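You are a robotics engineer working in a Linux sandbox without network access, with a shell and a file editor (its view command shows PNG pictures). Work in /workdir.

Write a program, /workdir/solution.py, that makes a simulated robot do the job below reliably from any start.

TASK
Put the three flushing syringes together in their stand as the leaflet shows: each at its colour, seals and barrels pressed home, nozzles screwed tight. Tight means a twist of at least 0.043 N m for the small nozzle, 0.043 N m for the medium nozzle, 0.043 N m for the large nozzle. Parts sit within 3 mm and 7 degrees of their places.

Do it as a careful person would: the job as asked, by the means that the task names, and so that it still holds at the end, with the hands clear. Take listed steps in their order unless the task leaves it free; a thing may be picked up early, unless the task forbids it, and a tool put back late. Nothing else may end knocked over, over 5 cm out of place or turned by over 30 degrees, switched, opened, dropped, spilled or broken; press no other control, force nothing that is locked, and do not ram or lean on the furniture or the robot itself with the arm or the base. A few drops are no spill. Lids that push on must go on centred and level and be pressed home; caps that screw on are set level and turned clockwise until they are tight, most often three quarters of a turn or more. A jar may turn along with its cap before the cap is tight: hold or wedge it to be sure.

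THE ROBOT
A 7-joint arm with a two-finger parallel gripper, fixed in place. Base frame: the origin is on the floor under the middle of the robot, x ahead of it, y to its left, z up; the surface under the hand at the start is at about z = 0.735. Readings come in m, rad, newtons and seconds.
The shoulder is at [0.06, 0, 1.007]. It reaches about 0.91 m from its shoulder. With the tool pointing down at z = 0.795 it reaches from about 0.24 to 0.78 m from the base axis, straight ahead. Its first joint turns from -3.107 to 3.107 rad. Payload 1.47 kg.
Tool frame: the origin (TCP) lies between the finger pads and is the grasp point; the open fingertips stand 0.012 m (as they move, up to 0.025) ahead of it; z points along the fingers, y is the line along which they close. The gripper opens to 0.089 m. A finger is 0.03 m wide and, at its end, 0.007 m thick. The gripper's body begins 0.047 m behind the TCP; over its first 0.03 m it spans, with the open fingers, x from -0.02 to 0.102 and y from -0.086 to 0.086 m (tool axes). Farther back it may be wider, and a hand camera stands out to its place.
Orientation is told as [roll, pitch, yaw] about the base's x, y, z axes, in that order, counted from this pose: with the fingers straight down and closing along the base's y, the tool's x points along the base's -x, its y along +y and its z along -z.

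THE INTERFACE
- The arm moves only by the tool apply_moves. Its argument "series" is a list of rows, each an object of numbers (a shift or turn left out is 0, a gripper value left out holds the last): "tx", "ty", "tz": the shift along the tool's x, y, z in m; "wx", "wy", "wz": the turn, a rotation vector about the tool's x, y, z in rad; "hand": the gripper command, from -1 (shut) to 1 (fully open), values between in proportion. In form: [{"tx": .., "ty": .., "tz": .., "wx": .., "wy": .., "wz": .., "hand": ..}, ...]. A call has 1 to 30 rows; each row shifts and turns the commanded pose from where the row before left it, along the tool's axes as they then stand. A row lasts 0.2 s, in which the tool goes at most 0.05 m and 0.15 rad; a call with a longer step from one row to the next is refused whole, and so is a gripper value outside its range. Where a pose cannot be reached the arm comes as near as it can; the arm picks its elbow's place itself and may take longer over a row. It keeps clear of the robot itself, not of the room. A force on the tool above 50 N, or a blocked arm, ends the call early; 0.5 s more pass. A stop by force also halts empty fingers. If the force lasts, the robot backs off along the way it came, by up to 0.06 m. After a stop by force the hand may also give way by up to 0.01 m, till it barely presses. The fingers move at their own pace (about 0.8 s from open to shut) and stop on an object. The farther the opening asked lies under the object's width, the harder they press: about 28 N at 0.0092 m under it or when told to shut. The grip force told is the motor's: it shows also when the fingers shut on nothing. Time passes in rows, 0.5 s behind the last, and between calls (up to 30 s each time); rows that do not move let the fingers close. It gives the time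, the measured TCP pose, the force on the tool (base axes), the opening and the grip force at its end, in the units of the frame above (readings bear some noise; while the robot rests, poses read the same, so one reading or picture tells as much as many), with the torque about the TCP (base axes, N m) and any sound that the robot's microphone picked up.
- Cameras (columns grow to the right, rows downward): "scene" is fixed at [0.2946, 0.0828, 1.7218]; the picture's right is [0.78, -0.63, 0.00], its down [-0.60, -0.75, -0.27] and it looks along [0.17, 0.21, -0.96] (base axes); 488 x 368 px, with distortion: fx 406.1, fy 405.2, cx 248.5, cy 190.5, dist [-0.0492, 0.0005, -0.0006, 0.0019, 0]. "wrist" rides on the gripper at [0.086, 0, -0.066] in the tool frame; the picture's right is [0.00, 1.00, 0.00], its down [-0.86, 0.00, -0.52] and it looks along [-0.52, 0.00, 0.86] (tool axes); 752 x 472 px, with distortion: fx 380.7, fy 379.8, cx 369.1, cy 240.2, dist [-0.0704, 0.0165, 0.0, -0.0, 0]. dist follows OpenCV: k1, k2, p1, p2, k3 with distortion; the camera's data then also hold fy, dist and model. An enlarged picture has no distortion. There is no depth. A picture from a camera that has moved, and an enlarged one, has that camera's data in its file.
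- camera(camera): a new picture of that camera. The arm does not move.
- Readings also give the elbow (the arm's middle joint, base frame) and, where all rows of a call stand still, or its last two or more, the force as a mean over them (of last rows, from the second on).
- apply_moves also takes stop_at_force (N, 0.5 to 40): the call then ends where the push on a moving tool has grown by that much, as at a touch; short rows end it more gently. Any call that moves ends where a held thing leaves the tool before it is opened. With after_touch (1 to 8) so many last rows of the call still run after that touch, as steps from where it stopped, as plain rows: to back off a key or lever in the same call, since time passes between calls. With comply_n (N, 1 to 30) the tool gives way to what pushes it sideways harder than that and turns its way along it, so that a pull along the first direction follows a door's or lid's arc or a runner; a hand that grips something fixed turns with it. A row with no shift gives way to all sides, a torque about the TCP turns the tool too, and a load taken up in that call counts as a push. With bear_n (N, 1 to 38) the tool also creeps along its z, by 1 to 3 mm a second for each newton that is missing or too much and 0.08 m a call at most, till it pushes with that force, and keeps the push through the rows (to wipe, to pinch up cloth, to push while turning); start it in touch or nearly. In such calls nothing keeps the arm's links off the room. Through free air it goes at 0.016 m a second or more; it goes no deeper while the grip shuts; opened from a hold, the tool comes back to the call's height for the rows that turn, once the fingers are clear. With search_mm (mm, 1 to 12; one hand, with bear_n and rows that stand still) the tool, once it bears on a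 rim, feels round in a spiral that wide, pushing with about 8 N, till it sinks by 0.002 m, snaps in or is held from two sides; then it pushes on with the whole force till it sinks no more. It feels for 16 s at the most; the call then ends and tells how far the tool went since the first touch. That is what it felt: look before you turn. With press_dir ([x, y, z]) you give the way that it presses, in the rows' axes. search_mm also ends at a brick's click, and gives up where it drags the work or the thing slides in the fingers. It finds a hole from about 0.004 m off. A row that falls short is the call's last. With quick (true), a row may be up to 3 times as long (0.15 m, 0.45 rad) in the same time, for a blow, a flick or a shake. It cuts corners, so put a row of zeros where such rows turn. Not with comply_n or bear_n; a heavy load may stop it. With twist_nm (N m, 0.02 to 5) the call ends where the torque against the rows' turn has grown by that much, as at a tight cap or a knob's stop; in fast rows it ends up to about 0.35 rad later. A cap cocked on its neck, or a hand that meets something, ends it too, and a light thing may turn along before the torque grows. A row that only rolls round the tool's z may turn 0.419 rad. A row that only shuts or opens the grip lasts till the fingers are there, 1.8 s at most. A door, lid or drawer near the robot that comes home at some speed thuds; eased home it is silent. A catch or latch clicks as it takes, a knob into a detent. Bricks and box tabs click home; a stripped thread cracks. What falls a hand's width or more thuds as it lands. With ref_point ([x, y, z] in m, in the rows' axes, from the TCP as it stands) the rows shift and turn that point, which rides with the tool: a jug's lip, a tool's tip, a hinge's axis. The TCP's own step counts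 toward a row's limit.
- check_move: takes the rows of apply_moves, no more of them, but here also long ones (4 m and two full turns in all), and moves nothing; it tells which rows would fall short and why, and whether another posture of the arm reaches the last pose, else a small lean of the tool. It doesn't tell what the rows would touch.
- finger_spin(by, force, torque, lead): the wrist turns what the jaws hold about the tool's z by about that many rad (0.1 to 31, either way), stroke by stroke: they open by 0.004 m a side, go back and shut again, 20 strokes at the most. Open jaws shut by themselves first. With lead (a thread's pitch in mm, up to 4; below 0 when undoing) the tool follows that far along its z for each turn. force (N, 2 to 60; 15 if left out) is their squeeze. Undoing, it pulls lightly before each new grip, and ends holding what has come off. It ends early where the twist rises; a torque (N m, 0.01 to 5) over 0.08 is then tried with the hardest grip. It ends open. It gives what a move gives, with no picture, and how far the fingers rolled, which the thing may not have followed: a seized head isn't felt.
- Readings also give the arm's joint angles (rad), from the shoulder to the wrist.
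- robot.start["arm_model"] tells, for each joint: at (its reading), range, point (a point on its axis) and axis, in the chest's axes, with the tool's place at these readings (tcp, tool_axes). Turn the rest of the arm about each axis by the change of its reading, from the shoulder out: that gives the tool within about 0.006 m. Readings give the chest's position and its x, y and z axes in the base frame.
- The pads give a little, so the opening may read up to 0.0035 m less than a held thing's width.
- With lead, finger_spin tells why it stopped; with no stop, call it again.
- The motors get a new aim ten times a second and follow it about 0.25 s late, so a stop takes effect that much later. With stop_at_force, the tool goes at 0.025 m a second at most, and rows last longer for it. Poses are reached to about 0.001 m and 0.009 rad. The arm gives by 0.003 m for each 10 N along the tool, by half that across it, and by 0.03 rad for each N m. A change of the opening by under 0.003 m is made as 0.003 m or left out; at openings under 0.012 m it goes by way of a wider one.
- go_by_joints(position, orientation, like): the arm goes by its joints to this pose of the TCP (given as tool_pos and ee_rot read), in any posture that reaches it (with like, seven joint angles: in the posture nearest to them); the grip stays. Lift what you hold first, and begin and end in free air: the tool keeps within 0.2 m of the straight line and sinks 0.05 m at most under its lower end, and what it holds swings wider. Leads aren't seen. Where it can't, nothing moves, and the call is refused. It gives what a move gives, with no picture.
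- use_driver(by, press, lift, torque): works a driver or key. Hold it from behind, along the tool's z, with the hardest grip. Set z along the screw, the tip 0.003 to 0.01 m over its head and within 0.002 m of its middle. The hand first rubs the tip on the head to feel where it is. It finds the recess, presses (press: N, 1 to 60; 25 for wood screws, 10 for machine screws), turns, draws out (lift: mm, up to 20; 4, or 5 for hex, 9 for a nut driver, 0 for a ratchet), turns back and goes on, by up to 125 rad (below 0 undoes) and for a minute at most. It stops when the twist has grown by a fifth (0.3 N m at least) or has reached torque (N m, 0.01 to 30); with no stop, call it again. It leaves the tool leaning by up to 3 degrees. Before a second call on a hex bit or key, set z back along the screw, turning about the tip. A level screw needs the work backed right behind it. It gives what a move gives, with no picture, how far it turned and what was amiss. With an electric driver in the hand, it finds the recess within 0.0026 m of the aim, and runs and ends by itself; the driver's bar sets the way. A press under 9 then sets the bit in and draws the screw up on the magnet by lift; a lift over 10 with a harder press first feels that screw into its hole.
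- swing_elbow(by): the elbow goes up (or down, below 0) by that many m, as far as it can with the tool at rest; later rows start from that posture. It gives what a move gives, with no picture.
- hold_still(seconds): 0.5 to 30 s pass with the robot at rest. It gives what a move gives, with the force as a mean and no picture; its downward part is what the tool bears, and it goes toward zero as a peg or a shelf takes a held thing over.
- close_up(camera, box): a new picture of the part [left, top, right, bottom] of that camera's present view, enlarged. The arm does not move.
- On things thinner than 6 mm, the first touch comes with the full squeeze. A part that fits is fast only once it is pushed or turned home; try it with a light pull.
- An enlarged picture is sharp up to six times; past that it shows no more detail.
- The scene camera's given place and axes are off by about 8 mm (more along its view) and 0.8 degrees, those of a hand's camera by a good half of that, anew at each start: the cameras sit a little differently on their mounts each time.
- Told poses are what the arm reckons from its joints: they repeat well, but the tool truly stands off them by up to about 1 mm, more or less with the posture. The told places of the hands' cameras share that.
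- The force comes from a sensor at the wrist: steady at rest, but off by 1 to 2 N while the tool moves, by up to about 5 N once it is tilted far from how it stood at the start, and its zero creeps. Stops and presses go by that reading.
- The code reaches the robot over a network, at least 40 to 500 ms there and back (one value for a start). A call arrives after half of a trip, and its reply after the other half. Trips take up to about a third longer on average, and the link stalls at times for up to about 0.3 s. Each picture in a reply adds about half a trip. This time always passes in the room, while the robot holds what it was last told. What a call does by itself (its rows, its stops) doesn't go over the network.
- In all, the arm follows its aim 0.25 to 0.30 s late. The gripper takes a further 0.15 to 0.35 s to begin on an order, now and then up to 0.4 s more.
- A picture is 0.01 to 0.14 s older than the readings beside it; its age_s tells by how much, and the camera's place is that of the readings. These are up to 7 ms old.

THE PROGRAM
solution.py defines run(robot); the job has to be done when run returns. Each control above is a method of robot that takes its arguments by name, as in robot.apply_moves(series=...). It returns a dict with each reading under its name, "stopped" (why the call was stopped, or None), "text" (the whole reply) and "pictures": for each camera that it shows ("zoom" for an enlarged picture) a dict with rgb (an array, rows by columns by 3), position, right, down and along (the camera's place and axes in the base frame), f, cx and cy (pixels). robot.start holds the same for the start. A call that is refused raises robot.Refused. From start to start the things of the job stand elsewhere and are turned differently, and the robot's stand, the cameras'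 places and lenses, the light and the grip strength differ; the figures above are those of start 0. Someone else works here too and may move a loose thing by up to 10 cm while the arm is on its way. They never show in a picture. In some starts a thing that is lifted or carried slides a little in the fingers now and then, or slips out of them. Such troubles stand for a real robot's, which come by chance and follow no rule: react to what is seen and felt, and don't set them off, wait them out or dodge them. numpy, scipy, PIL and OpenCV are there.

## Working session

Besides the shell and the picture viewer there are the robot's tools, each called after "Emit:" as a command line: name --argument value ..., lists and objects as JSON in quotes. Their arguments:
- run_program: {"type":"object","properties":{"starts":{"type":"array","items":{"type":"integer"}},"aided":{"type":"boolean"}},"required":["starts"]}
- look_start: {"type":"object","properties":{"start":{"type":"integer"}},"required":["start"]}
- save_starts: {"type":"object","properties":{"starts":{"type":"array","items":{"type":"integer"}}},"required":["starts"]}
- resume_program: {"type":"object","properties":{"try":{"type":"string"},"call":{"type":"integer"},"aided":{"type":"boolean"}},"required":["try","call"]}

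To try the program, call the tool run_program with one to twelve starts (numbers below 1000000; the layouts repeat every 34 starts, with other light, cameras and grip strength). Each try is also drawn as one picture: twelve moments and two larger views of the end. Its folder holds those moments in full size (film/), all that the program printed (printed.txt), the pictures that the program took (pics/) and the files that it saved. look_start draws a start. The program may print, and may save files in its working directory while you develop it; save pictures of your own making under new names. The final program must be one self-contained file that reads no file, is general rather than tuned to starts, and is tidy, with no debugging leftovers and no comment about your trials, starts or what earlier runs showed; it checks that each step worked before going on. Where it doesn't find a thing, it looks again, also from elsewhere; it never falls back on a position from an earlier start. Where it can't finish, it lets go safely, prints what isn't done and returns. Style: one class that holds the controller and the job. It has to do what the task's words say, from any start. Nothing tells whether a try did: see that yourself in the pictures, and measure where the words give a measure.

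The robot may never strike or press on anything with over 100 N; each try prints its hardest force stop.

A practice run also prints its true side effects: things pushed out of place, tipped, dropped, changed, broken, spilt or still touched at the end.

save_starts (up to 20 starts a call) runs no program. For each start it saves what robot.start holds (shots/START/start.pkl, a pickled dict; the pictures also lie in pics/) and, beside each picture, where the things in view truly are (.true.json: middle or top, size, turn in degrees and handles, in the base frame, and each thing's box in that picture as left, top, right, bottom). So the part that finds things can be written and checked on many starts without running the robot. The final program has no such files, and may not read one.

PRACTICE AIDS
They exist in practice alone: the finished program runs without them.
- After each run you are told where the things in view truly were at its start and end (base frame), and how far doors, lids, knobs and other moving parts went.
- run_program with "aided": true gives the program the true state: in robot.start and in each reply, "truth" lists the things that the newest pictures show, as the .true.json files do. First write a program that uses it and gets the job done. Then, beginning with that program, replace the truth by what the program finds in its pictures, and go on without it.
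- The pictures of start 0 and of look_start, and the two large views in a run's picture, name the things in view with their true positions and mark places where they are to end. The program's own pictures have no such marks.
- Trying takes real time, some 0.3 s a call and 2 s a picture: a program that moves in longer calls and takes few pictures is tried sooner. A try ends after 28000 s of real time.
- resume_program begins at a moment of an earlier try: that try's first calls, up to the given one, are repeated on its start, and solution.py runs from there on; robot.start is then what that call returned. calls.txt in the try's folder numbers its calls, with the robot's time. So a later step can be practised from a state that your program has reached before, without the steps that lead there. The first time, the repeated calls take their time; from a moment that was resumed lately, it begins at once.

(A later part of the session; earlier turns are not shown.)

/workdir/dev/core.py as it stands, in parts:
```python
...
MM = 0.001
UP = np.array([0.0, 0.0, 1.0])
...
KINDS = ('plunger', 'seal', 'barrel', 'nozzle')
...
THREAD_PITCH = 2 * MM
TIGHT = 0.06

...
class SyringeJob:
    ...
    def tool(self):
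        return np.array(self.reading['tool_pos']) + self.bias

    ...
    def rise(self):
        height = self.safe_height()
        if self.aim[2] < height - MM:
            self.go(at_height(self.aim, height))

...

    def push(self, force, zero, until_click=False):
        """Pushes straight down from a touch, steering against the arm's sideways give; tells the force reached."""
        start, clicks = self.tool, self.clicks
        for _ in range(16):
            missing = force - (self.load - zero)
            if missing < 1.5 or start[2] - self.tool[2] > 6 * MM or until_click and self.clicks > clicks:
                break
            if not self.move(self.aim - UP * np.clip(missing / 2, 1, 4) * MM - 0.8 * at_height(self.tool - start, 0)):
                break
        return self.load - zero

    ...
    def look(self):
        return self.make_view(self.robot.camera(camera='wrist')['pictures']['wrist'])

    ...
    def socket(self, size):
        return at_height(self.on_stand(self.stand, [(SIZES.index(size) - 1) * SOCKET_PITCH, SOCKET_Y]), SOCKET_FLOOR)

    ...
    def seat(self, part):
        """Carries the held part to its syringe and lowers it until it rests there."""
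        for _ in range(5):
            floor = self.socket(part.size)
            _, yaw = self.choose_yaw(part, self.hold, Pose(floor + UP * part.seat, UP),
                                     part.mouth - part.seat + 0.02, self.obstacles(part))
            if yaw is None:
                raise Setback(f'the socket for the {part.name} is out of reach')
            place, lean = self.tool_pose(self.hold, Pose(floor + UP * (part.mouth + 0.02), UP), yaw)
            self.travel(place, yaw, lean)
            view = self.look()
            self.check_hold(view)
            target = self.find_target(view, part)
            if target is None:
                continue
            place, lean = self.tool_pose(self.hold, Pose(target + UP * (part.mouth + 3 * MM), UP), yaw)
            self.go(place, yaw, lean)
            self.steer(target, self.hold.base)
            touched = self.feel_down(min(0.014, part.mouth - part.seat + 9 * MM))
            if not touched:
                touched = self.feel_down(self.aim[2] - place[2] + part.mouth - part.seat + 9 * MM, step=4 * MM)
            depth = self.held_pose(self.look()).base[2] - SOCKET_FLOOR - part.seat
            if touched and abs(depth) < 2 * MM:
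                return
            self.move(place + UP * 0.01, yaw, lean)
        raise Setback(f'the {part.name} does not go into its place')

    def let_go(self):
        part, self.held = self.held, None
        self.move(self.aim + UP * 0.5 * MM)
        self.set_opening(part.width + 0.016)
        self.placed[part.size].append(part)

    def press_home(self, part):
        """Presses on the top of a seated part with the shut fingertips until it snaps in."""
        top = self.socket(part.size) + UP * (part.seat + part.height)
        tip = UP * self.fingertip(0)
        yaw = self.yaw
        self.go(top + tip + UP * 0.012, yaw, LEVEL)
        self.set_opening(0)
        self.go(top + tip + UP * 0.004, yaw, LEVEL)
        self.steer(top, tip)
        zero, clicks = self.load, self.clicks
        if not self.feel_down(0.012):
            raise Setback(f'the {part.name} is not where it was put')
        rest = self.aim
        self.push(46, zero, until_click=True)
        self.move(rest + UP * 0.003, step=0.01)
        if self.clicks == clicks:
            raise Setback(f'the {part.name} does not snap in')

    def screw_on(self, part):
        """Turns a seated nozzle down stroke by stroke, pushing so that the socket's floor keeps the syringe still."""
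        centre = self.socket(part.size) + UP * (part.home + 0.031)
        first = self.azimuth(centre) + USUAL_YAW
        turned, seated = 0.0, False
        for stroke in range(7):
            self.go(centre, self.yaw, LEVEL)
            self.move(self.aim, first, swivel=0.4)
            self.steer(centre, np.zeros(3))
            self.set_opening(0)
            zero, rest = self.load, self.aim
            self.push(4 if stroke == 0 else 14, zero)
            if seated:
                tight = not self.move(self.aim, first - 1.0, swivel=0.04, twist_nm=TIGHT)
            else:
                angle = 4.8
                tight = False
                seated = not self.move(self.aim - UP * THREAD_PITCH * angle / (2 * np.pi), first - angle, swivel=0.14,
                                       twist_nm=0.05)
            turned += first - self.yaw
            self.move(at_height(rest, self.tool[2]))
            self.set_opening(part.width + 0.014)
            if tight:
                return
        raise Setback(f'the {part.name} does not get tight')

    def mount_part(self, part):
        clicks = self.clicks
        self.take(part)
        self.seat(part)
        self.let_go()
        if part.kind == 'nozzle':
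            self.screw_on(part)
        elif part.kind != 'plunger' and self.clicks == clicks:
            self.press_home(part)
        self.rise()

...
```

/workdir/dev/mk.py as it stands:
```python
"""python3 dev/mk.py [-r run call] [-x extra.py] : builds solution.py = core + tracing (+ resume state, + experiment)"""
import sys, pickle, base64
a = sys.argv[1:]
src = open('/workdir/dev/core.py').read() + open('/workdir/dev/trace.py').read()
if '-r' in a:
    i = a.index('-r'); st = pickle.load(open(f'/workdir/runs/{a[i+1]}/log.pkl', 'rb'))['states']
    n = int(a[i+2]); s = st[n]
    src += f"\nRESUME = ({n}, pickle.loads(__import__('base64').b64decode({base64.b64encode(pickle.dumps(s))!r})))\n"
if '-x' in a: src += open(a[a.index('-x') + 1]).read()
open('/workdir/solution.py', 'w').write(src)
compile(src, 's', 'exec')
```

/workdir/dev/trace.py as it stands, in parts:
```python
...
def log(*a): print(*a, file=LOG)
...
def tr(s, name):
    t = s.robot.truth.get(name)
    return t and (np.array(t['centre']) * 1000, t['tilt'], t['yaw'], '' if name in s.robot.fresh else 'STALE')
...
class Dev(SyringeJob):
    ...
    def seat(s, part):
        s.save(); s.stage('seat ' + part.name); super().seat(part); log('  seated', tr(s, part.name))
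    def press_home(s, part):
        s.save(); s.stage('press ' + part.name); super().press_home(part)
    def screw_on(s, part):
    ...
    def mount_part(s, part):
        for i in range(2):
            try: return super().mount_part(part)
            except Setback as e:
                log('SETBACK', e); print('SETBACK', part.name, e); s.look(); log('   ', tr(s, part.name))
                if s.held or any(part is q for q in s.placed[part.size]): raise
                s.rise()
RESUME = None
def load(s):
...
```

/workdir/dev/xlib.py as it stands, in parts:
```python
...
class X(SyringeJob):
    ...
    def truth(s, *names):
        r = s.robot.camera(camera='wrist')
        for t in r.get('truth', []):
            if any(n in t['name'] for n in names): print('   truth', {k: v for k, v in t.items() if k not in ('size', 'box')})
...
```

```bash
cd /workdir && cut -c1-250 runs/019_start0/trace.txt
```

```text
== #442 t493 locate small nozzle
  located [606.87 184.85 757.8 ] 0.7388 (array([606., 183., 758.]), 0, -49.0, '') hold [ 0.   0.  28.5] [-0.  0. -1.] rel yaw -0.50
      #451 t504 {'stop_at_force': 4} 9 [607.5 183.6 767.8] [0.002, 0.0, -0.169] F [0.6, -0.1, 0.8] Tz 0.0 gap 0.0359  
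  hold [-0.07 -0.   28.52] [-0.  0. -1.] gap 0.016
  in hand [-0.13  0.   28.65] tilt 0.1 q 0.67 gap 0.016 truth-belief (array([ 0.04, -1.09, -0.49]), 0, '')
== #458 t508 seat small nozzle
  in hand [-0.19  0.   28.96] tilt -0.5 q 0.80 gap 0.016 truth-belief (array([ 0.53, -1.77, -0.07]), 0, '')
  target (array([523.94, 362.74, 743.  ]), array([ 0.75, -0.09,  0.  ])) (array([523., 362., 793.]), 0, -69.0, '')
      #472 t524 {'stop_at_force': 3.5} 7 [523.2 361.7 887.6] [0.0, -0.002, 0.164] F [0.5, 0.2, 1.5] Tz -0.01 gap 0.016  stopped in row 7: the force on the tool changed by as much as was asked; th
  seated (array([523., 362., 878.]), 0, -30.0, '')
== #475 t527 screw small nozzle
      #480 t532  1 [523.  361.  885.8] [0.0, -0.002, 0.164] F [0.1, 0.0, 3.5] Tz -0.01 gap 0.016  
      #481 t539 {'twist_nm': 0.05} 30 [522.4 361.2 884.2] [-0.001, 0.002, 2.335] F [0.6, 0.2, 1.1] Tz -0.02 gap 0.016  
      #482 t541 {'twist_nm': 0.05} 5 [522.8 361.7 884.2] [-0.002, 0.0, 1.648] F [0.5, 0.1, 0.8] Tz -0.01 gap 0.016  
   open -4.635506913434884 [(array([523., 362., 815.]), 0, -98.0, ''), (array([523., 362., 877.]), 0, 56.0, '')]
      #494 t554  1 [523.8 362.6 887.2] [0.003, -0.003, 0.164] F [-0.2, -0.2, 5.9] Tz -0.01 gap 0.016  
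      #495 t555  1 [524.1 362.4 887. ] [0.005, -0.008, 0.164] F [-0.5, -0.3, 11.0] Tz -0.01 gap 0.016  
      #496 t556  1 [523.8 362.7 887. ] [0.005, -0.012, 0.164] F [0.0, -0.8, 13.4] Tz -0.01 gap 0.016  
      #497 t563 {'twist_nm': 0.05} 30 [523.9 363.  885. ] [-0.009, 0.004, 2.333] F [0.0, -0.2, 11.5] Tz 0.0 gap 0.016  
      #498 t565 {'twist_nm': 0.05} 5 [523.2 362.6 884.7] [-0.005, -0.002, 1.647] F [0.2, 0.0, 10.0] Tz -0.01 gap 0.016  
   open -4.635506913434884 [(array([523., 362., 815.]), 1, -100.0, ''), (array([522., 361., 875.]), 1, 141.0, '')]
      #506 t575  1 [523.7 361.9 888.4] [0.002, -0.005, 0.162] F [0.1, -0.1, 6.5] Tz -0.01 gap 0.016  
      #507 t576  1 [523.6 362.1 888.3] [0.004, -0.01, 0.162] F [0.5, -0.2, 10.7] Tz -0.01 gap 0.016  
      #508 t577  1 [523.9 361.9 888.3] [0.005, -0.012, 0.162] F [0.0, 0.0, 13.1] Tz -0.01 gap 0.016  
      #509 t578  1 [523.5 361.7 888.2] [0.007, -0.016, 0.162] F [0.5, 0.2, 14.3] Tz -0.01 gap 0.016  
      #510 t588 {'twist_nm': 0.05} 30 [522.8 361.5 886.8] [-0.014, 0.003, 2.338] F [0.6, 1.0, 12.0] Tz 0.0 gap 0.016  
      #511 t589 {'twist_nm': 0.05} 5 [523.5 361.7 887. ] [-0.01, 0.0, 2.152] F [0.5, 0.5, 0.8] Tz -0.01 gap 0.016  stopped in row 3: the torque grew by the amount asked; the commanded pose i
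   open -4.131185307179586 [(array([524., 362., 814.]), 1, -104.0, ''), (array([524., 361., 873.]), 1, -105.0, '')]
      #519 t599  1 [523.7 361.9 885.6] [0.005, -0.002, 0.162] F [0.0, -0.6, 6.3] Tz -0.01 gap 0.016  
      #520 t600  1 [523.8 362.3 885.5] [0.007, -0.007, 0.161] F [-0.3, -0.3, 11.2] Tz -0.01 gap 0.016  
      #521 t601  1 [523.5 362.4 885.4] [0.005, -0.01, 0.161] F [-0.2, -0.4, 12.4] Tz -0.01 gap 0.016  
      #522 t602  1 [523.8 361.9 885.4] [0.007, -0.014, 0.161] F [-0.5, -0.1, 14.1] Tz -0.01 gap 0.016  
      #523 t603 {'twist_nm': 0.06} 25 [523.8 362.4 885.8] [0.005, -0.014, 0.128] F [0.2, 0.1, 1.6] Tz -0.01 gap 0.016  stopped in row 3: the torque grew by the amount asked; the commanded pose i
   open 0.12803500064459283 [(array([524., 361., 815.]), 0, -105.0, ''), (array([523., 361., 873.]), 0, -107.0, '')]
  screwed [(array([524., 361., 793.]), 0, -154.0, ''), (array([524., 361., 844.]), 0, -145.0, ''), (array([524., 361., 815.]), 0, -105.0, ''), (array([523., 361., 873.]), 0, -107.0, '')]
== #528 t608 locate medium nozzle
  located [549.88 135.85 757.8 ] 0.7388 (array([549., 135., 758.]), 0, -49.0, '') hold [ 0.   0.  28.5] [-0.  0. -1.] rel yaw -0.50
      #537 t620 {'stop_at_force': 4} 9 [549.3 134.  767.6] [-0.002, 0.003, -0.23] F [0.6, 0.4, 0.9] Tz -0.01 gap 0.038  
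  hold [-0.33  0.   28.88] [ 0. -0. -1.] gap 0.0172
  in hand [ 0.37  0.   28.05] tilt 1.3 q 0.82 gap 0.0172 truth-belief (array([ 0.46, -1.58, -0.27]), 0, '')
== #543 t624 seat medium nozzle
  in hand [-0.13  0.   28.7 ] tilt -0.1 q 0.82 gap 0.0172 truth-belief (array([ 0.75, -1.31, -0.48]), 0, '')
  target (array([445.03, 331.89, 743.  ]), array([0.67, 0.55, 0.  ])) (array([445., 331., 799.]), 0, -71.0, '')
      #551 t634 {'stop_at_force': 3.5} 7 [444.7 330.3 899.3] [0.0, 0.003, 0.208] F [0.5, 0.1, 1.4] Tz -0.01 gap 0.0172  stopped in row 6: the force on the tool changed by as much as was asked; th
  seated (array([444., 330., 890.]), 0, -24.0, '')
== #554 t636 screw medium nozzle
      #563 t644  1 [444.5 330.2 896.7] [0.0, 0.003, 0.216] F [0.2, 0.0, 4.2] Tz -0.01 gap 0.0172  
      #564 t651 {'twist_nm': 0.05} 30 [444.3 329.9 895.2] [-0.002, 0.0, 2.379] F [0.6, 0.4, 4.1] Tz -0.01 gap 0.0172  
      #565 t654 {'twist_nm': 0.05} 5 [444.1 329.5 895.1] [-0.002, 0.002, 1.697] F [0.6, 0.4, 1.1] Tz -0.01 gap 0.0172  
   open -4.588553051333324 [(array([444., 330., 820.]), 0, -48.0, ''), (array([444., 330., 888.]), 0, 62.0, '')]
      #580 t669  1 [444.7 330.4 897.9] [0.002, -0.002, 0.213] F [0.4, -0.3, 6.9] Tz -0.01 gap 0.0176  
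      #581 t670  1 [446.  330.7 897.7] [0.002, -0.005, 0.213] F [-0.1, -1.0, 11.5] Tz -0.02 gap 0.0176  
      #582 t671  1 [445.6 330.8 897.7] [0.004, -0.009, 0.212] F [0.6, -0.5, 14.1] Tz -0.01 gap 0.0176  
      #583 t679 {'twist_nm': 0.05} 30 [444.9 330.3 895.8] [-0.007, 0.0, 2.384] F [0.1, 0.0, 10.6] Tz -0.01 gap 0.0176  
      #584 t682 {'twist_nm': 0.05} 5 [444.7 330.7 895.5] [-0.003, 0.002, 1.697] F [0.2, 0.3, 11.3] Tz 0.0 gap 0.0176  
   open -4.588553051333324 [(array([444., 329., 820.]), 0, -49.0, ''), (array([444., 329., 886.]), 0, 149.0, '')]
      #599 t697  1 [444.3 330.3 899.9] [0.0, 0.0, 0.211] F [0.1, -0.4, 6.9] Tz -0.01 gap 0.0176  
      #600 t698  1 [445.  330.7 899.7] [0.002, -0.007, 0.211] F [0.2, -0.7, 12.4] Tz -0.01 gap 0.0176  
      #601 t699  1 [444.1 330.3 899.6] [0.004, -0.011, 0.211] F [0.2, -0.1, 13.2] Tz -0.01 gap 0.0176  
      #602 t700  1 [443.9 330.3 899.5] [0.004, -0.012, 0.211] F [0.9, 0.0, 15.0] Tz -0.01 gap 0.0176  
      #603 t708 {'twist_nm': 0.05} 30 [443.5 330.1 898.5] [-0.002, 0.012, -3.093] F [0.3, 0.0, 2.3] Tz -0.02 gap 0.0176  stopped in row 25: the torque grew by the amount asked; the commanded pose 
   open -3.092987999851998 [(array([444., 331., 820.]), 0, -50.0, ''), (array([444., 331., 885.]), 0, -40.0, '')]
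      #611 t717  1 [444.8 330.4 896.1] [0.002, -0.002, 0.217] F [-0.3, -0.2, 7.5] Tz -0.01 gap 0.0172  
      #612 t718  1 [445.7 330.9 896.1] [0.002, -0.005, 0.216] F [-0.3, -1.0, 11.9] Tz -0.01 gap 0.0172  
      #613 t719  1 [445.2 331.  896. ] [0.003, -0.011, 0.215] F [-0.3, -0.3, 14.2] Tz -0.01 gap 0.0172  
      #614 t720 {'twist_nm': 0.06} 25 [445.  330.6 896.4] [0.003, -0.01, 0.197] F [0.4, 0.0, 2.0] Tz -0.01 gap 0.0172  stopped in row 2: the torque grew by the amount asked; the commanded pose i
   open 0.19701500013625095 [(array([444., 330., 820.]), 0, -49.0, ''), (array([444., 330., 885.]), 0, -42.0, '')]
  screwed [(array([444., 330., 799.]), 0, -98.0, ''), (array([444., 330., 855.]), 0, -91.0, ''), (array([444., 330., 820.]), 0, -49.0, ''), (array([444., 330., 885.]), 0, -42.0, '')]
== #619 t725 locate large nozzle
  located [663.74 233.55 757.8 ] 0.7388 (array([663., 232., 758.]), 0, -49.0, '') hold [ 0.   0.  28.5] [-0.  0. -1.] rel yaw -0.50
      #628 t736 {'stop_at_force': 4} 9 [663.5 231.9 767. ] [0.003, 0.0, -0.133] F [0.6, 0.6, 1.3] Tz -0.01 gap 0.0397  
  hold [ 0.1   0.   28.35] [-0.  0. -1.] gap 0.0191
  in hand [ 0.46  0.   28.12] tilt 0.7 q 0.87 gap 0.0191 truth-belief (array([ 0.4 , -1.58,  0.46]), 0, '')
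== #634 t739 seat large nozzle
  in hand [ 0.72  0.   27.63] tilt 1.3 q 0.92 gap 0.0191 truth-belief (array([ 1.35, -1.44, -0.01]), 0, '')
  target (array([366.35, 300.46, 743.  ]), array([1.11, 0.69, 0.  ])) (array([366., 299., 805.]), 0, -61.0, '')
      #649 t755 {'stop_at_force': 3.5} 7 [365.9 298.8 912.3] [0.005, 0.002, 0.269] F [0.3, 0.3, 1.5] Tz -0.01 gap 0.0191  stopped in row 5: the force on the tool changed by as much as was asked; th
  seated (array([365., 299., 903.]), 0, -26.0, '')
== #652 t758 screw large nozzle
      #664 t768  1 [364.4 298.4 910.3] [-0.002, -0.003, 0.277] F [-0.1, 0.0, 4.6] Tz -0.01 gap 0.0191  
      #665 t775 {'twist_nm': 0.05} 30 [365.2 297.8 908.8] [-0.005, 0.0, 2.444] F [0.6, 0.5, 4.3] Tz -0.01 gap 0.0191  
      #666 t776 {'twist_nm': 0.05} 5 [364.7 297.7 908.6] [-0.004, 0.0, 1.761] F [0.4, 0.8, 1.5] Tz -0.01 gap 0.0191  
   open -4.523647874444349 [(array([365., 298., 827.]), 0, -29.0, ''), (array([365., 298., 901.]), 0, 59.0, '')]
      #674 t786  1 [366.3 298.8 912. ] [-0.005, -0.003, 0.276] F [-0.2, -0.5, 8.4] Tz -0.01 gap 0.0191  
      #675 t788  1 [366.2 299.8 911.8] [-0.003, -0.009, 0.275] F [-0.1, -1.5, 14.2] Tz -0.01 gap 0.0191  
      #676 t796 {'twist_nm': 0.05} 30 [365.6 299.1 910. ] [-0.007, 0.005, 2.448] F [-0.4, -0.7, 10.9] Tz 0.0 gap 0.0191  
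      #677 t798 {'twist_nm': 0.05} 5 [365.6 299.5 909.7] [-0.007, 0.003, 1.763] F [0.2, 0.6, 9.4] Tz 0.0 gap 0.0191  
   open -4.523647874444349 [(array([365., 298., 827.]), 0, -32.0, ''), (array([365., 298., 899.]), 0, 144.0, '')]
      #685 t808  1 [365.8 298.9 913.3] [-0.002, -0.005, 0.277] F [-0.2, -0.6, 8.3] Tz -0.01 gap 0.0191  
      #686 t809  1 [366.5 299.5 913.3] [0.0, -0.01, 0.277] F [-0.4, -1.5, 14.5] Tz 0.0 gap 0.0191  
      #687 t815 {'twist_nm': 0.05} 30 [367.  299.2 912.1] [0.001, 0.007, -2.698] F [0.3, -0.1, 1.8] Tz -0.01 gap 0.0189  stopped in row 24: the torque grew by the amount asked; the commanded pose 
   open -2.6980035000145834 [(array([364., 299., 827.]), 0, -29.0, ''), (array([364., 299., 898.]), 0, -27.0, '')]
      #695 t824  1 [366.  299.1 910.4] [0.0, -0.004, 0.274] F [-0.1, -0.2, 8.1] Tz -0.01 gap 0.0191  
      #696 t825  1 [366.1 299.9 910.3] [0.002, -0.01, 0.274] F [-0.3, -1.4, 14.5] Tz 0.0 gap 0.0191  
      #697 t826 {'twist_nm': 0.06} 25 [365.6 300.1 910.5] [-0.002, -0.012, 0.243] F [0.4, 0.2, 2.5] Tz -0.01 gap 0.0191  stopped in row 3: the torque grew by the amount asked; the commanded pose i
   open 0.24298799985199804 [(array([365., 298., 827.]), 0, -28.0, ''), (array([365., 298., 898.]), 0, -29.0, '')]
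  screwed [(array([365., 298., 805.]), 0, -71.0, ''), (array([365., 298., 868.]), 0, -67.0, ''), (array([365., 298., 827.]), 0, -28.0, ''), (array([365., 298., 898.]), 0, -29.0, '')]
END t 830.9 cpu 4.634113695
```

```bash
cd /workdir && python3 - <<'EOF'
s=open('dev/core.py').read()
s=s.replace("""            if touched and abs(depth) < 2 * MM:
                return
""","""            if touched and -2 * MM < depth < (0.025 if part.kind == 'barrel' else 2 * MM):
                return depth
""")
s=s.replace("""    def push(self, force, zero, until_click=False):""","""    def push(self, force, zero, travel=3 * MM, until_click=False):""")
s=s.replace("""        for _ in range(16):
            missing = force - (self.load - zero)
            if missing < 1.5 or start[2] - self.tool[2] > 6 * MM or""","""        for _ in range(24):
            missing = force - (self.load - zero)
            if missing < 1.5 or start[2] - self.tool[2] > travel or""")
s=s.replace("""    def press_home(self, part):
        \"\"\"Presses on the top of a seated part with the shut fingertips until it snaps in.\"\"\"
        top = self.socket(part.size) + UP * (part.seat + part.height)""","""    def press_home(self, part, proud):
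        \"\"\"Presses on the top of a seated part with the shut fingertips until it snaps in.\"\"\"
        top = self.socket(part.size) + UP * (part.seat + part.height + proud)""")
s=s.replace("self.push(46, zero, until_click=True)","self.push(46, zero, proud + 6 * MM, until_click=True)")
s=s.replace("""        self.seat(part)
        self.let_go()""","""        proud = self.seat(part)
        self.let_go()""")
s=s.replace("self.press_home(part)","self.press_home(part, proud)")
s=s.replace("""            self.push(4 if stroke == 0 else 14, zero)""","""            self.push(4 if stroke == 0 else 15, zero)""")
s=s.replace("""first - angle, swivel=0.14,
                                       twist_nm=0.05)""","""first - angle,
                                       swivel=0.25 if stroke < 2 else 0.16, twist_nm=0.05)""")
s=s.replace("TIGHT = 0.06","TIGHT = 0.065")
open('dev/core.py','w').write(s)
t=open('dev/trace.py').read()
t=t.replace("super().seat(part); log('  seated', tr(s, part.name))","r = super().seat(part); log('  seated', r * 1000, tr(s, part.name)); return r")
t=t.replace("def press_home(s, part):","def press_home(s, part, proud):").replace("super().press_home(part)","super().press_home(part, proud)")
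t=t.replace("""        for i in range(2):
            try: return super().mount_part(part)
            except Setback as e:
                log('SETBACK', e); print('SETBACK', part.name, e); s.look(); log('   ', tr(s, part.name))
                if s.held or any(part is q for q in s.placed[part.size]): raise
                s.rise()
""","""        if len(s.placed[part.size]) != KINDS.index(part.kind): return
        for i in range(2):
            try: return super().mount_part(part)
            except Setback as e:
                log('SETBACK', e, s.robot.n, s.reading.get('heard')); print('SETBACK', part.name, e); s.look(); log('   ', tr(s, part.name))
                if s.held: raise
                if any(part is q for q in s.placed[part.size]): s.rise(); return
                s.rise(); s.robot.hold_still(seconds=1); s.look(); s.robot.camera(camera='scene'); log('   ', tr(s, part.name))
                if s.robot.truth[part.name]['tilt'] > 20: return
""")
open('dev/trace.py','w').write(t)
EOF
python3 dev/mk.py
```

```text
(no output)
```

Emit:
run_program --starts '[1,2,3,4]' --aided true

```text
start 1: the program ran to its end; ended at 374 s after 282 calls; force stops 0; side effects: none; picture: runs/020_start1/film.png
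truly, at the start (base frame, m): syringe stand middle [0.479, 0.263, 0.745], turned 114.0 degrees; small plunger middle [0.212, 0.446, 0.789], turned -22.0 degrees; medium plunger middle [0.184, 0.376, 0.795], turned -22.0 degrees; large plunger middle [0.24, 0.515, 0.801], turned -22.0 degrees; small seal middle [0.314, 0.486, 0.745], turned -22.0 degrees; small barrel middle [0.642, 0.007, 0.788], turned -40.0 degrees; small nozzle middle [0.63, 0.114, 0.758], turned -40.0 degrees; medium seal middle [0.286, 0.416, 0.745], turned -22.0 degrees; medium barrel middle [0.738, 0.122, 0.793], turned -40.0 degrees; medium nozzle middle [0.582, 0.057, 0.758], turned -40.0 degrees; large seal middle [0.258, 0.346, 0.745], turned -22.0 degrees; large barrel middle [0.69, 0.064, 0.8], turned -40.0 degrees; large nozzle middle [0.678, 0.172, 0.758], turned -40.0 degrees; barrel tray middle [0.661, 0.089, 0.739], turned -40.0 degrees
truly, at the end (base frame, m): syringe stand middle [0.479, 0.263, 0.745], turned 114.0 degrees; small plunger middle [0.212, 0.446, 0.789], turned -22.0 degrees; medium plunger middle [0.471, 0.26, 0.799], turned -62.0 degrees; large plunger middle [0.24, 0.515, 0.801], turned -22.0 degrees; small seal middle [0.314, 0.486, 0.745], turned -22.0 degrees; small barrel middle [0.642, 0.007, 0.788], turned -40.0 degrees; small nozzle middle [0.63, 0.114, 0.758], turned -40.0 degrees; medium seal middle [0.471, 0.26, 0.855], turned -137.0 degrees; medium barrel middle [0.471, 0.26, 0.82], turned -18.0 degrees; medium nozzle middle [0.471, 0.26, 0.885], turned -10.0 degrees; large seal middle [0.258, 0.346, 0.745], turned -22.0 degrees; large barrel middle [0.69, 0.064, 0.8], turned -40.0 degrees; large nozzle middle [0.678, 0.172, 0.758], turned -40.0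 degrees; plunger tray middle [0.249, 0.431, 0.739], turned -22.0 degrees
SETBACK small plunger the fingers did not close on the small plunger
SETBACK small plunger the fingers did not close on the small plunger
SETBACK large plunger the fingers did not close on the large plunger
SETBACK large plunger the fingers did not close on the large plunger

start 2: the program ran to its end; ended at 743 s after 715 calls; force stops 0; side effects: none; picture: runs/020_start2/film.png
truly, at the start (base frame, m): syringe stand middle [0.493, 0.375, 0.745], turned -170.0 degrees; small plunger middle [0.31, 0.578, 0.789], turned -47.0 degrees; medium plunger middle [0.256, 0.527, 0.795], turned -47.0 degrees; large plunger middle [0.365, 0.63, 0.801], turned -47.0 degrees; small seal middle [0.42, 0.572, 0.745], turned -47.0 degrees; small barrel middle [0.65, 0.164, 0.788], turned -50.0 degrees; small nozzle middle [0.659, 0.272, 0.758], turned -50.0 degrees; medium seal middle [0.365, 0.52, 0.745], turned -47.0 degrees; medium barrel middle [0.766, 0.259, 0.793], turned -50.0 degrees; medium nozzle middle [0.601, 0.224, 0.758], turned -50.0 degrees; large seal middle [0.31, 0.469, 0.745], turned -47.0 degrees; large barrel middle [0.708, 0.212, 0.8], turned -50.0 degrees; large nozzle middle [0.716, 0.32, 0.758], turned -50.0 degrees; plunger tray middle [0.338, 0.549, 0.739], turned -47.0 degrees
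truly, at the end (base frame, m): syringe stand middle [0.493, 0.375, 0.745], turned -170.0 degrees; small plunger middle [0.579, 0.383, 0.793], turned -98.0 degrees; medium plunger middle [0.495, 0.367, 0.799], turned -78.0 degrees; large plunger middle [0.411, 0.352, 0.805], turned -65.0 degrees; small seal middle [0.579, 0.383, 0.844], turned -88.0 degrees; small barrel middle [0.579, 0.383, 0.815], turned -53.0 degrees; small nozzle middle [0.579, 0.383, 0.874], turned -118.0 degrees; medium seal middle [0.495, 0.367, 0.855], turned -68.0 degrees; medium barrel middle [0.495, 0.367, 0.82], turned -32.0 degrees; medium nozzle middle [0.495, 0.367, 0.885], turned -25.0 degrees; large seal middle [0.411, 0.352, 0.868], turned -74.0 degrees; large barrel middle [0.411, 0.352, 0.827], turned -22.0 degrees; large nozzle middle [0.411, 0.352, 0.898], turned -3.0 degrees

start 3: the program ran to its end; ended at 622 s after 656 calls; force stops 0; side effects: none; picture: runs/020_start3/film.png
truly, at the start (base frame, m): syringe stand middle [0.436, 0.372, 0.745], turned -104.0 degrees; small plunger middle [0.232, 0.544, 0.789], turned -52.0 degrees; medium plunger middle [0.173, 0.498, 0.795], turned -52.0 degrees; large plunger middle [0.291, 0.59, 0.801], turned -52.0 degrees; small seal middle [0.341, 0.527, 0.745], turned -52.0 degrees; small barrel middle [0.597, 0.095, 0.788], turned -38.0 degrees; small nozzle middle [0.581, 0.203, 0.758], turned -38.0 degrees; medium seal middle [0.282, 0.481, 0.745], turned -52.0 degrees; medium barrel middle [0.689, 0.214, 0.793], turned -38.0 degrees; medium nozzle middle [0.535, 0.143, 0.758], turned -38.0 degrees; large seal middle [0.222, 0.435, 0.745], turned -52.0 degrees; large barrel middle [0.643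, 0.155, 0.8], turned -38.0 degrees; large nozzle middle [0.627, 0.262, 0.758], turned -38.0 degrees; plunger tray middle [0.257, 0.513, 0.739], turned -52.0 degrees
truly, at the end (base frame, m): syringe stand middle [0.436, 0.372, 0.745], turned -104.0 degrees; small plunger middle [0.465, 0.453, 0.793], turned -88.0 degrees; medium plunger middle [0.443, 0.37, 0.799], turned -86.0 degrees; large plunger middle [0.422, 0.288, 0.805], turned -89.0 degrees; small seal middle [0.465, 0.453, 0.844], turned -76.0 degrees; small barrel middle [0.465, 0.453, 0.815], turned -12.0 degrees; small nozzle middle [0.465, 0.453, 0.874], turned -13.0 degrees; medium seal middle [0.443, 0.37, 0.855], turned -73.0 degrees; medium barrel middle [0.443, 0.37, 0.82], turned -12.0 degrees; medium nozzle middle [0.443, 0.37, 0.885], turned -2.0 degrees; large seal middle [0.422, 0.288, 0.868], turned -90.0 degrees; large barrel middle [0.422, 0.288, 0.827], turned -22.0 degrees; large nozzle middle [0.422, 0.288, 0.898], turned -24.0 degrees; barrel tray middle [0.613, 0.178, 0.739], turned -38.0 degrees

start 4: the program ran to its end; ended at 420 s after 349 calls; force stops 0; side effects: none; picture: runs/020_start4/film.png
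truly, at the start (base frame, m): syringe stand middle [0.449, 0.391, 0.745], turned 47.0 degrees; small plunger middle [0.284, 0.563, 0.789], turned -56.0 degrees; medium plunger middle [0.222, 0.521, 0.795], turned -56.0 degrees; large plunger middle [0.346, 0.605, 0.801], turned -56.0 degrees; small seal middle [0.391, 0.539, 0.745], turned -56.0 degrees; small barrel middle [0.57, 0.115, 0.788], turned -62.0 degrees; small nozzle middle [0.6, 0.219, 0.758], turned -62.0 degrees; medium seal middle [0.329, 0.497, 0.745], turned -56.0 degrees; medium barrel middle [0.703, 0.185, 0.793], turned -62.0 degrees; medium nozzle middle [0.534, 0.184, 0.758], turned -62.0 degrees; large seal middle [0.267, 0.455, 0.745], turned -56.0 degrees; large barrel middle [0.637, 0.15, 0.8], turned -62.0 degrees; large nozzle middle [0.667, 0.254, 0.758], turned -62.0 degrees; barrel tray middle [0.619, 0.184, 0.739], turned -62.0 degrees
truly, at the end (base frame, m): syringe stand middle [0.449, 0.391, 0.745], turned 47.0 degrees; small plunger middle [0.284, 0.563, 0.789], turned -56.0 degrees; medium plunger middle [0.222, 0.521, 0.795], turned -56.0 degrees; large plunger middle [0.501, 0.459, 0.805], turned -77.0 degrees; small seal middle [0.391, 0.539, 0.745], turned -56.0 degrees; small barrel middle [0.57, 0.115, 0.788], turned -62.0 degrees; small nozzle middle [0.6, 0.219, 0.758], turned -62.0 degrees; medium seal middle [0.329, 0.497, 0.745], turned -56.0 degrees; medium barrel middle [0.703, 0.185, 0.793], turned -62.0 degrees; medium nozzle middle [0.534, 0.184, 0.758], turned -62.0 degrees; large seal middle [0.501, 0.459, 0.868], turned -139.0 degrees; large barrel middle [0.501, 0.459, 0.827], turned -33.0 degrees; large nozzle middle [0.501, 0.459, 0.898], turned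 -7.0 degrees; plunger tray middle [0.306, 0.53, 0.739], turned -56.0 degrees
SETBACK small plunger the arm was stopped: stopped in row 5: the arm was blocked; the commanded pose is now the measured one
SETBACK small plunger the fingers did not close on the small plunger
SETBACK medium plunger the fingers did not close on the medium plunger
SETBACK medium plunger the fingers did not close on the medium plunger
SETBACK large plunger the fingers did not close on the large plunger
```

```bash
cd /workdir && ls runs | tail -5
```

```text
019_start0
020_start1
020_start2
020_start3
020_start4
```

```bash
cd /workdir && head -60 runs/020_start1/trace.txt | cut -c1-220; echo ------; head -70 runs/020_start4/trace.txt | cut -c1-240
```

```text
== #0 t0 calibrate
shares [0.97 1.   1.   1.   1.  ]
mount [ 5.15 -0.75  5.29  2.34  5.39 -8.83] stand [479.34 262.12] 113.88961123893431 (array([479., 263., 745.]), 0, 114.0, '') bias [ 0.81 -0.89  0.14]
== #10 t19 survey
   small plunger [(0.81, array([213.02, 445.  , 788.95]))] (array([212., 446., 789.]), 0, -22.0, '')
   small seal [(0.95, array([315.31, 484.74, 745.25]))] (array([314., 486., 745.]), 0, -22.0, '')
   small barrel [(0.65, array([642.8 ,   4.34, 787.45]))] (array([642.,   7., 788.]), 0, -40.0, '')
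   small nozzle [(0.73, array([630.84, 112.8 , 757.8 ]))] (array([630., 114., 758.]), 0, -40.0, '')
   medium plunger [(0.91, array([185.12, 375.02, 794.45]))] (array([184., 376., 795.]), 0, -22.0, '')
   medium seal [(0.96, array([287.38, 415.05, 745.25]))] (array([286., 416., 745.]), 0, -22.0, '')
   medium barrel [(0.81, array([739.61, 119.86, 792.95]))] (array([738., 122., 793.]), 0, -40.0, '')
   medium nozzle [(0.81, array([582.45,  55.39, 757.8 ]))] (array([582.,  57., 758.]), 0, -40.0, '')
   large plunger [(0.95, array([240.93, 514.73, 801.1 ]))] (array([240., 515., 801.]), 0, -22.0, '')
   large seal [(0.82, array([259.33, 345.4 , 745.25]))] (array([258., 346., 745.]), 0, -22.0, '')
   large barrel [(0.94, array([691.1 ,  62.19, 799.6 ]))] (array([690.,  64., 800.]), 0, -40.0, '')
   large nozzle [(0.92, array([679.41, 170.04, 757.8 ]))] (array([678., 172., 758.]), 0, -40.0, '')
== #16 t29 locate small plunger
  located [213.   445.29 788.95] 0.7388 (array([212., 446., 789.]), 0, -22.0, '') hold [ 0.   0.  92.3] [-0.  0. -1.] rel yaw -0.50
      #25 t40 {'stop_at_force': 4} 9 [215.3 446.7 873.7] [0.001, -0.005, 0.729] F [-0.2, 0.0, -0.2] Tz 0.0 gap 0.0352  
SETBACK the fingers did not close on the small plunger 29 None
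    (array([212., 446., 789.]), 0, -22.0, '')
    (array([212., 446., 789.]), 0, -22.0, '')
== #34 t49 locate small plunger
  located [212.79 444.93 788.95] 0.7388 (array([212., 446., 789.]), 0, -22.0, '') hold [ 0.   0.  92.3] [-0.  0. -1.] rel yaw -0.50
      #43 t60 {'stop_at_force': 4} 9 [213.3 445.9 873.7] [0.003, -0.007, 0.731] F [0.0, 0.1, -0.1] Tz -0.01 gap 0.036  
SETBACK the fingers did not close on the small plunger 47 None
    (array([212., 446., 789.]), 0, -22.0, '')
    (array([212., 446., 789.]), 0, -22.0, '')
== #52 t70 locate medium plunger
  located [185.19 375.49 794.45] 0.7388 (array([184., 376., 795.]), 0, -22.0, '') hold [  0.    0.  103.3] [-0.  0. -1.] rel yaw -0.50
      #61 t83 {'stop_at_force': 4} 9 [184.7 377.1 841.5] [0.0, -0.004, 0.747] F [-0.1, 0.0, 0.0] Tz 0.0 gap 0.0399  
  hold [  0.18   0.   103.83] [-0.  0. -1.] gap 0.0192
  in hand [ -0.66  -0.   106.11] tilt -1.8 q 0.93 gap 0.0192 truth-belief (array([ 0.52,  1.46, -0.25]), 0, '')
== #68 t88 seat medium plunger
  in hand [ -0.45  -0.   105.72] tilt -2.0 q 0.86 gap 0.0192 truth-belief (array([ 0.94,  1.12, -0.53]), 0, '')
  target (array([472.09, 259.18, 743.  ]), array([0., 0., 0.])) (array([471., 260., 831.]), 0, -61.0, '')
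      #76 t100 {'stop_at_force': 3.5} 8 [471.7 259.7 847.2] [0.002, -0.002, 0.059] F [-0.4, -0.2, -0.3] Tz 0.01 gap 0.0192  
      #77 t101 {'stop_at_force': 3.5} 2 [471.7 259.8 846.5] [0.002, -0.004, 0.059] F [-0.1, -0.5, 0.4] Tz -0.01 gap 0.0192  stopped in row 2: the force on the tool changed by as much as was asked; th
  seated -0.48299050583289205 (array([471., 260., 799.]), 0, -61.0, '')
== #81 t105 locate large plunger
  located [241.03 515.2  801.1 ] 0.7388 (array([240., 515., 801.]), 0, -22.0, '') hold [  0.    0.  116.6] [-0.  0. -1.] rel yaw -0.50
      #89 t115 {'stop_at_force': 4} 20 [263.8 459.9 932. ] [-0.003, -0.002, 0.705] F [0.2, -0.1, -0.1] Tz -0.01 gap 0.0449  
SETBACK the fingers did not close on the large plunger 93 None
    (array([240., 515., 801.]), 0, -22.0, '')
    (array([240., 515., 801.]), 0, -22.0, '')
== #98 t125 locate large plunger
  located [240.83 514.95 801.1 ] 0.7388 (array([240., 515., 801.]), 0, -22.0, '') hold [  0.    0.  116.6] [-0.  0. -1.] rel yaw -0.50
      #106 t136 {'stop_at_force': 4} 20 [252.1 461.  932.9] [0.0, 0.002, 0.736] F [0.1, 0.0, -0.1] Tz 0.0 gap 0.0444  
SETBACK the fingers did not close on the large plunger 110 None
    (array([240., 515., 801.]), 0, -22.0, '')
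    (array([240., 515., 801.]), 0, -22.0, '')
== #115 t146 locate medium seal
  located [287.12 415.3  745.25] 0.7388 (array([286., 416., 745.]), 0, -22.0, '') hold [ 0.   0.  27.5] [-0.  0. -1.] rel yaw -5.30
      #125 t166 {'stop_at_force': 4} 4 [284.9 415.5 767.2] [0.002, -0.002, 2.056] F [0.2, 0.0, -0.1] Tz 0.01 gap 0.0444  
  hold [ 0.03 -0.   27.76] [-0.  0. -1.] gap 0.0216
  in hand [-1.04  0.   28.9 ] tilt 2.1 q 0.76 gap 0.0216 truth-belief (array([-1.26,  0.36,  0.27]), 0, '')
== #132 t171 seat medium seal
  in hand [-0.9   0.   28.49] tilt 2.0 q 0.66 gap 0.0216 truth-belief (array([ 1.42,  1.74, -1.08]), 0, '')
  target (array([471.83, 258.93, 743.  ]), array([-0.01, -0.01,  0.  ])) (array([471., 260., 799.]), 0, -61.0, '')
      #141 t189 {'stop_at_force': 3.5} 7 [470.8 260.1 876.9] [0.0, -0.002, 0.068] F [0.3, -0.1, 0.3] Tz 0.0 gap 0.0231  stopped in row 7: the force on the tool changed by as much as was asked; th
------
== #0 t0 calibrate
shares [1.   1.   1.   0.99 1.  ]
mount [-0.3  -6.48 -2.94 -7.24  9.15  0.19] stand [449.8  391.18] 46.40499740339995 (array([449., 391., 745.]), 0, 47.0, '') bias [1.15 1.21 0.24]
== #10 t18 survey
   small plunger [(0.75, array([285.93, 564.45, 788.95]))] (array([284., 563., 789.]), 0, -56.0, '')
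   small seal [(0.97, array([392.13, 539.56, 745.25]))] (array([391., 539., 745.]), 0, -56.0, '')
   small barrel [(0.77, array([570.38, 115.19, 787.45]))] (array([570., 115., 788.]), 0, -62.0, '')
   small nozzle [(0.76, array([600.9 , 218.76, 757.8 ]))] (array([600., 219., 758.]), 0, -62.0, '')
   medium plunger [(0.89, array([223.28, 522.74, 794.45]))] (array([222., 521., 795.]), 0, -56.0, '')
   medium seal [(0.98, array([329.79, 497.78, 745.25]))] (array([329., 497., 745.]), 0, -56.0, '')
   medium barrel [(0.78, array([704.32, 183.97, 792.95]))] (array([703., 185., 793.]), 0, -62.0, '')
   medium nozzle [(0.92, array([534.19, 184.3 , 757.8 ]))] (array([534., 184., 758.]), 0, -62.0, '')
   large plunger [(0.94, array([348.65, 607.57, 801.1 ]))] (array([346., 605., 801.]), 0, -56.0, '')
   large seal [(0.98, array([267.58, 456.1 , 745.25]))] (array([267., 455., 745.]), 0, -56.0, '')
   large barrel [(0.9, array([637.32, 149.59, 799.6 ]))] (array([637., 150., 800.]), 0, -62.0, '')
   large nozzle [(0.97, array([668.28, 254.54, 757.8 ]))] (array([667., 254., 758.]), 0, -62.0, '')
== #16 t27 locate small plunger
      #17 t32  5 [250.9 485.4 955. ] [0.061, -0.056, 0.745] F [0.1, 0.0, -0.1] Tz 0.0 gap 0.0352  stopped in row 5: the arm was blocked; the commanded pose is now the measur
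SETBACK the arm was stopped: stopped in row 5: the arm was blocked; the commanded pose is now the measured one 17 None
    (array([284., 563., 789.]), 0, -56.0, '')
    (array([284., 563., 789.]), 0, -56.0, '')
== #21 t34 locate small plunger
  located [285.53 564.49 788.95] 0.7388 (array([284., 563., 789.]), 0, -56.0, '') hold [ 0.   0.  92.3] [-0.  0. -1.] rel yaw -0.50
      #30 t43 {'stop_at_force': 4} 30 [250.8 485.5 955.1] [0.063, -0.056, 0.745] F [0.1, -0.2, -0.3] Tz 0.0 gap 0.0352  
      #31 t44 {'stop_at_force': 4} 1 [250.8 485.5 955.1] [0.063, -0.056, 0.745] F [0.2, -0.1, -0.3] Tz 0.0 gap 0.0352  
SETBACK the fingers did not close on the small plunger 35 None
    (array([284., 563., 789.]), 0, -56.0, '')
    (array([284., 563., 789.]), 0, -56.0, '')
== #40 t52 locate medium plunger
  located [222.99 522.56 794.45] 0.7388 (array([222., 521., 795.]), 0, -56.0, '') hold [  0.    0.  103.3] [-0.  0. -1.] rel yaw -0.50
      #49 t61 {'stop_at_force': 4} 25 [250.8 485.5 955.1] [0.063, -0.056, 0.745] F [0.3, 0.0, -0.3] Tz 0.01 gap 0.0399  
SETBACK the fingers did not close on the medium plunger 53 None
    (array([222., 521., 795.]), 0, -56.0, '')
    (array([222., 521., 795.]), 0, -56.0, '')
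== #58 t70 locate medium plunger
  located [223.21 522.92 794.45] 0.7388 (array([222., 521., 795.]), 0, -56.0, '') hold [  0.    0.  103.3] [-0.  0. -1.] rel yaw -0.50
      #67 t80 {'stop_at_force': 4} 27 [237.5 467.4 956. ] [0.016, -0.021, 0.757] F [0.4, 0.2, -0.1] Tz 0.01 gap 0.0399  
SETBACK the fingers did not close on the medium plunger 71 None
    (array([222., 521., 795.]), 0, -56.0, '')
    (array([222., 521., 795.]), 0, -56.0, '')
== #76 t89 locate large plunger
  located [347.83 607.92 801.1 ] 0.7388 (array([346., 605., 801.]), 0, -56.0, '') hold [  0.    0.  116.6] [-0.  0. -1.] rel yaw -0.50
      #84 t99 {'stop_at_force': 4} 30 [ 249.5  470.  1107.1] [0.035, -0.049, 0.734] F [0.5, 0.2, -0.4] Tz 0.01 gap 0.0449  
      #85 t100 {'stop_at_force': 4} 30 [ 252.2  472.5 1101.7] [0.038, -0.051, 0.729] F [0.0, 0.6, 0.2] Tz 0.01 gap 0.0449  
      #86 t101 {'stop_at_force': 4} 3 [ 255.7  475.  1099.1] [0.042, -0.057, 0.719] F [-0.1, 0.3, -0.3] Tz 0.01 gap 0.0449  
SETBACK the fingers did not close on the large plunger 90 None
    (array([346., 605., 801.]), 0, -56.0, '')
    (array([346., 605., 801.]), 0, -56.0, '')
== #95 t110 locate large plunger
  located [347.34 606.29 801.1 ] 0.7388 (array([346., 605., 801.]), 0, -56.0, '') hold [  0.    0.  116.6] [-0.  0. -1.] rel yaw -0.50
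      #103 t126 {'stop_at_force': 4} 9 [347.4 603.8 852.9] [-0.005, 0.002, 0.623] F [0.3, 0.0, -0.1] Tz 0.01 gap 0.0444  
  hold [  0.98   0.   116.64] [-0. -0. -1.] gap 0.0245
  in hand [  0.18   0.   117.98] tilt -1.3 q 0.55 gap 0.0245 truth-belief (array([ 1.22,  0.45, -0.17]), 0, '')
== #110 t131 seat large plunger
  in hand [  1.22   0.   117.  ] tilt -1.0 q 0.55 gap 0.0245 truth-belief (array([ 0.83, -0.26,  0.07]), 0, '')
  target (array([502.42, 459.17, 743.  ]), array([0., 0., 0.])) (array([503., 457., 837.]), 0, -75.0, '')
      #122 t147 {'stop_at_force': 3.5} 8 [502.2 457.3 859.2] [0.0, 0.0, 0.3] F [0.5, -0.3, -0.5] Tz 0.02 gap 0.0245  
      #123 t148 {'stop_at_force': 3.5} 2 [502.8 457.8 859.3] [-0.002, 0.0, 0.298] F [0.7, 0.0, -0.3] Tz 0.02 gap 0.0245  stopped in row 2: the force on the tool changed by as much as was asked; th
  seated -0.07192621755680584 (array([501., 458., 806.]), 0, -75.0, '')
== #127 t152 locate large seal
  located [267.84 456.51 745.25] 0.7388 (array([267., 455., 745.]), 0, -56.0, '') hold [ 0.   0.  27.5] [-0.  0. -1.] rel yaw -5.70
      #137 t168 {'stop_at_force': 4} 4 [266.1 453.5 767. ] [-0.002, 0.002, 1.735] F [0.2, -0.3, 0.1] Tz 0.01 gap 0.0479  
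  hold [-0.15  0.   27.7 ] [ 0. -0. -1.] gap 0.026
  in hand [-1.52 -0.   28.84] tilt 2.1 q 0.72 gap 0.026 truth-belief (array([ 1.31,  1.41, -0.53]), 0, '')
== #144 t173 seat large seal
  in hand [-1.46 -0.   28.48] tilt 2.1 q 0.52 gap 0.026 truth-belief (array([ 0.98, -0.77, -0.05]), 0, '')
  target (array([501.73, 459.26, 743.  ]), array([-0.6 ,  0.07,  0.  ])) (array([501., 458., 805.]), 0, -75.0, '')
      #157 t191 {'stop_at_force': 3.5} 7 [501.  457.8 890.5] [-0.002, 0.0, 0.31] F [0.3, 0.3, 0.6] Tz 0.01 gap 0.0281  stopped in row 6: the force on the tool changed by as much as was asked; th
  seated -0.02225009834642966 (array([501., 458., 870.]), 0, -137.0, '')
== #160 t194 press large seal
```

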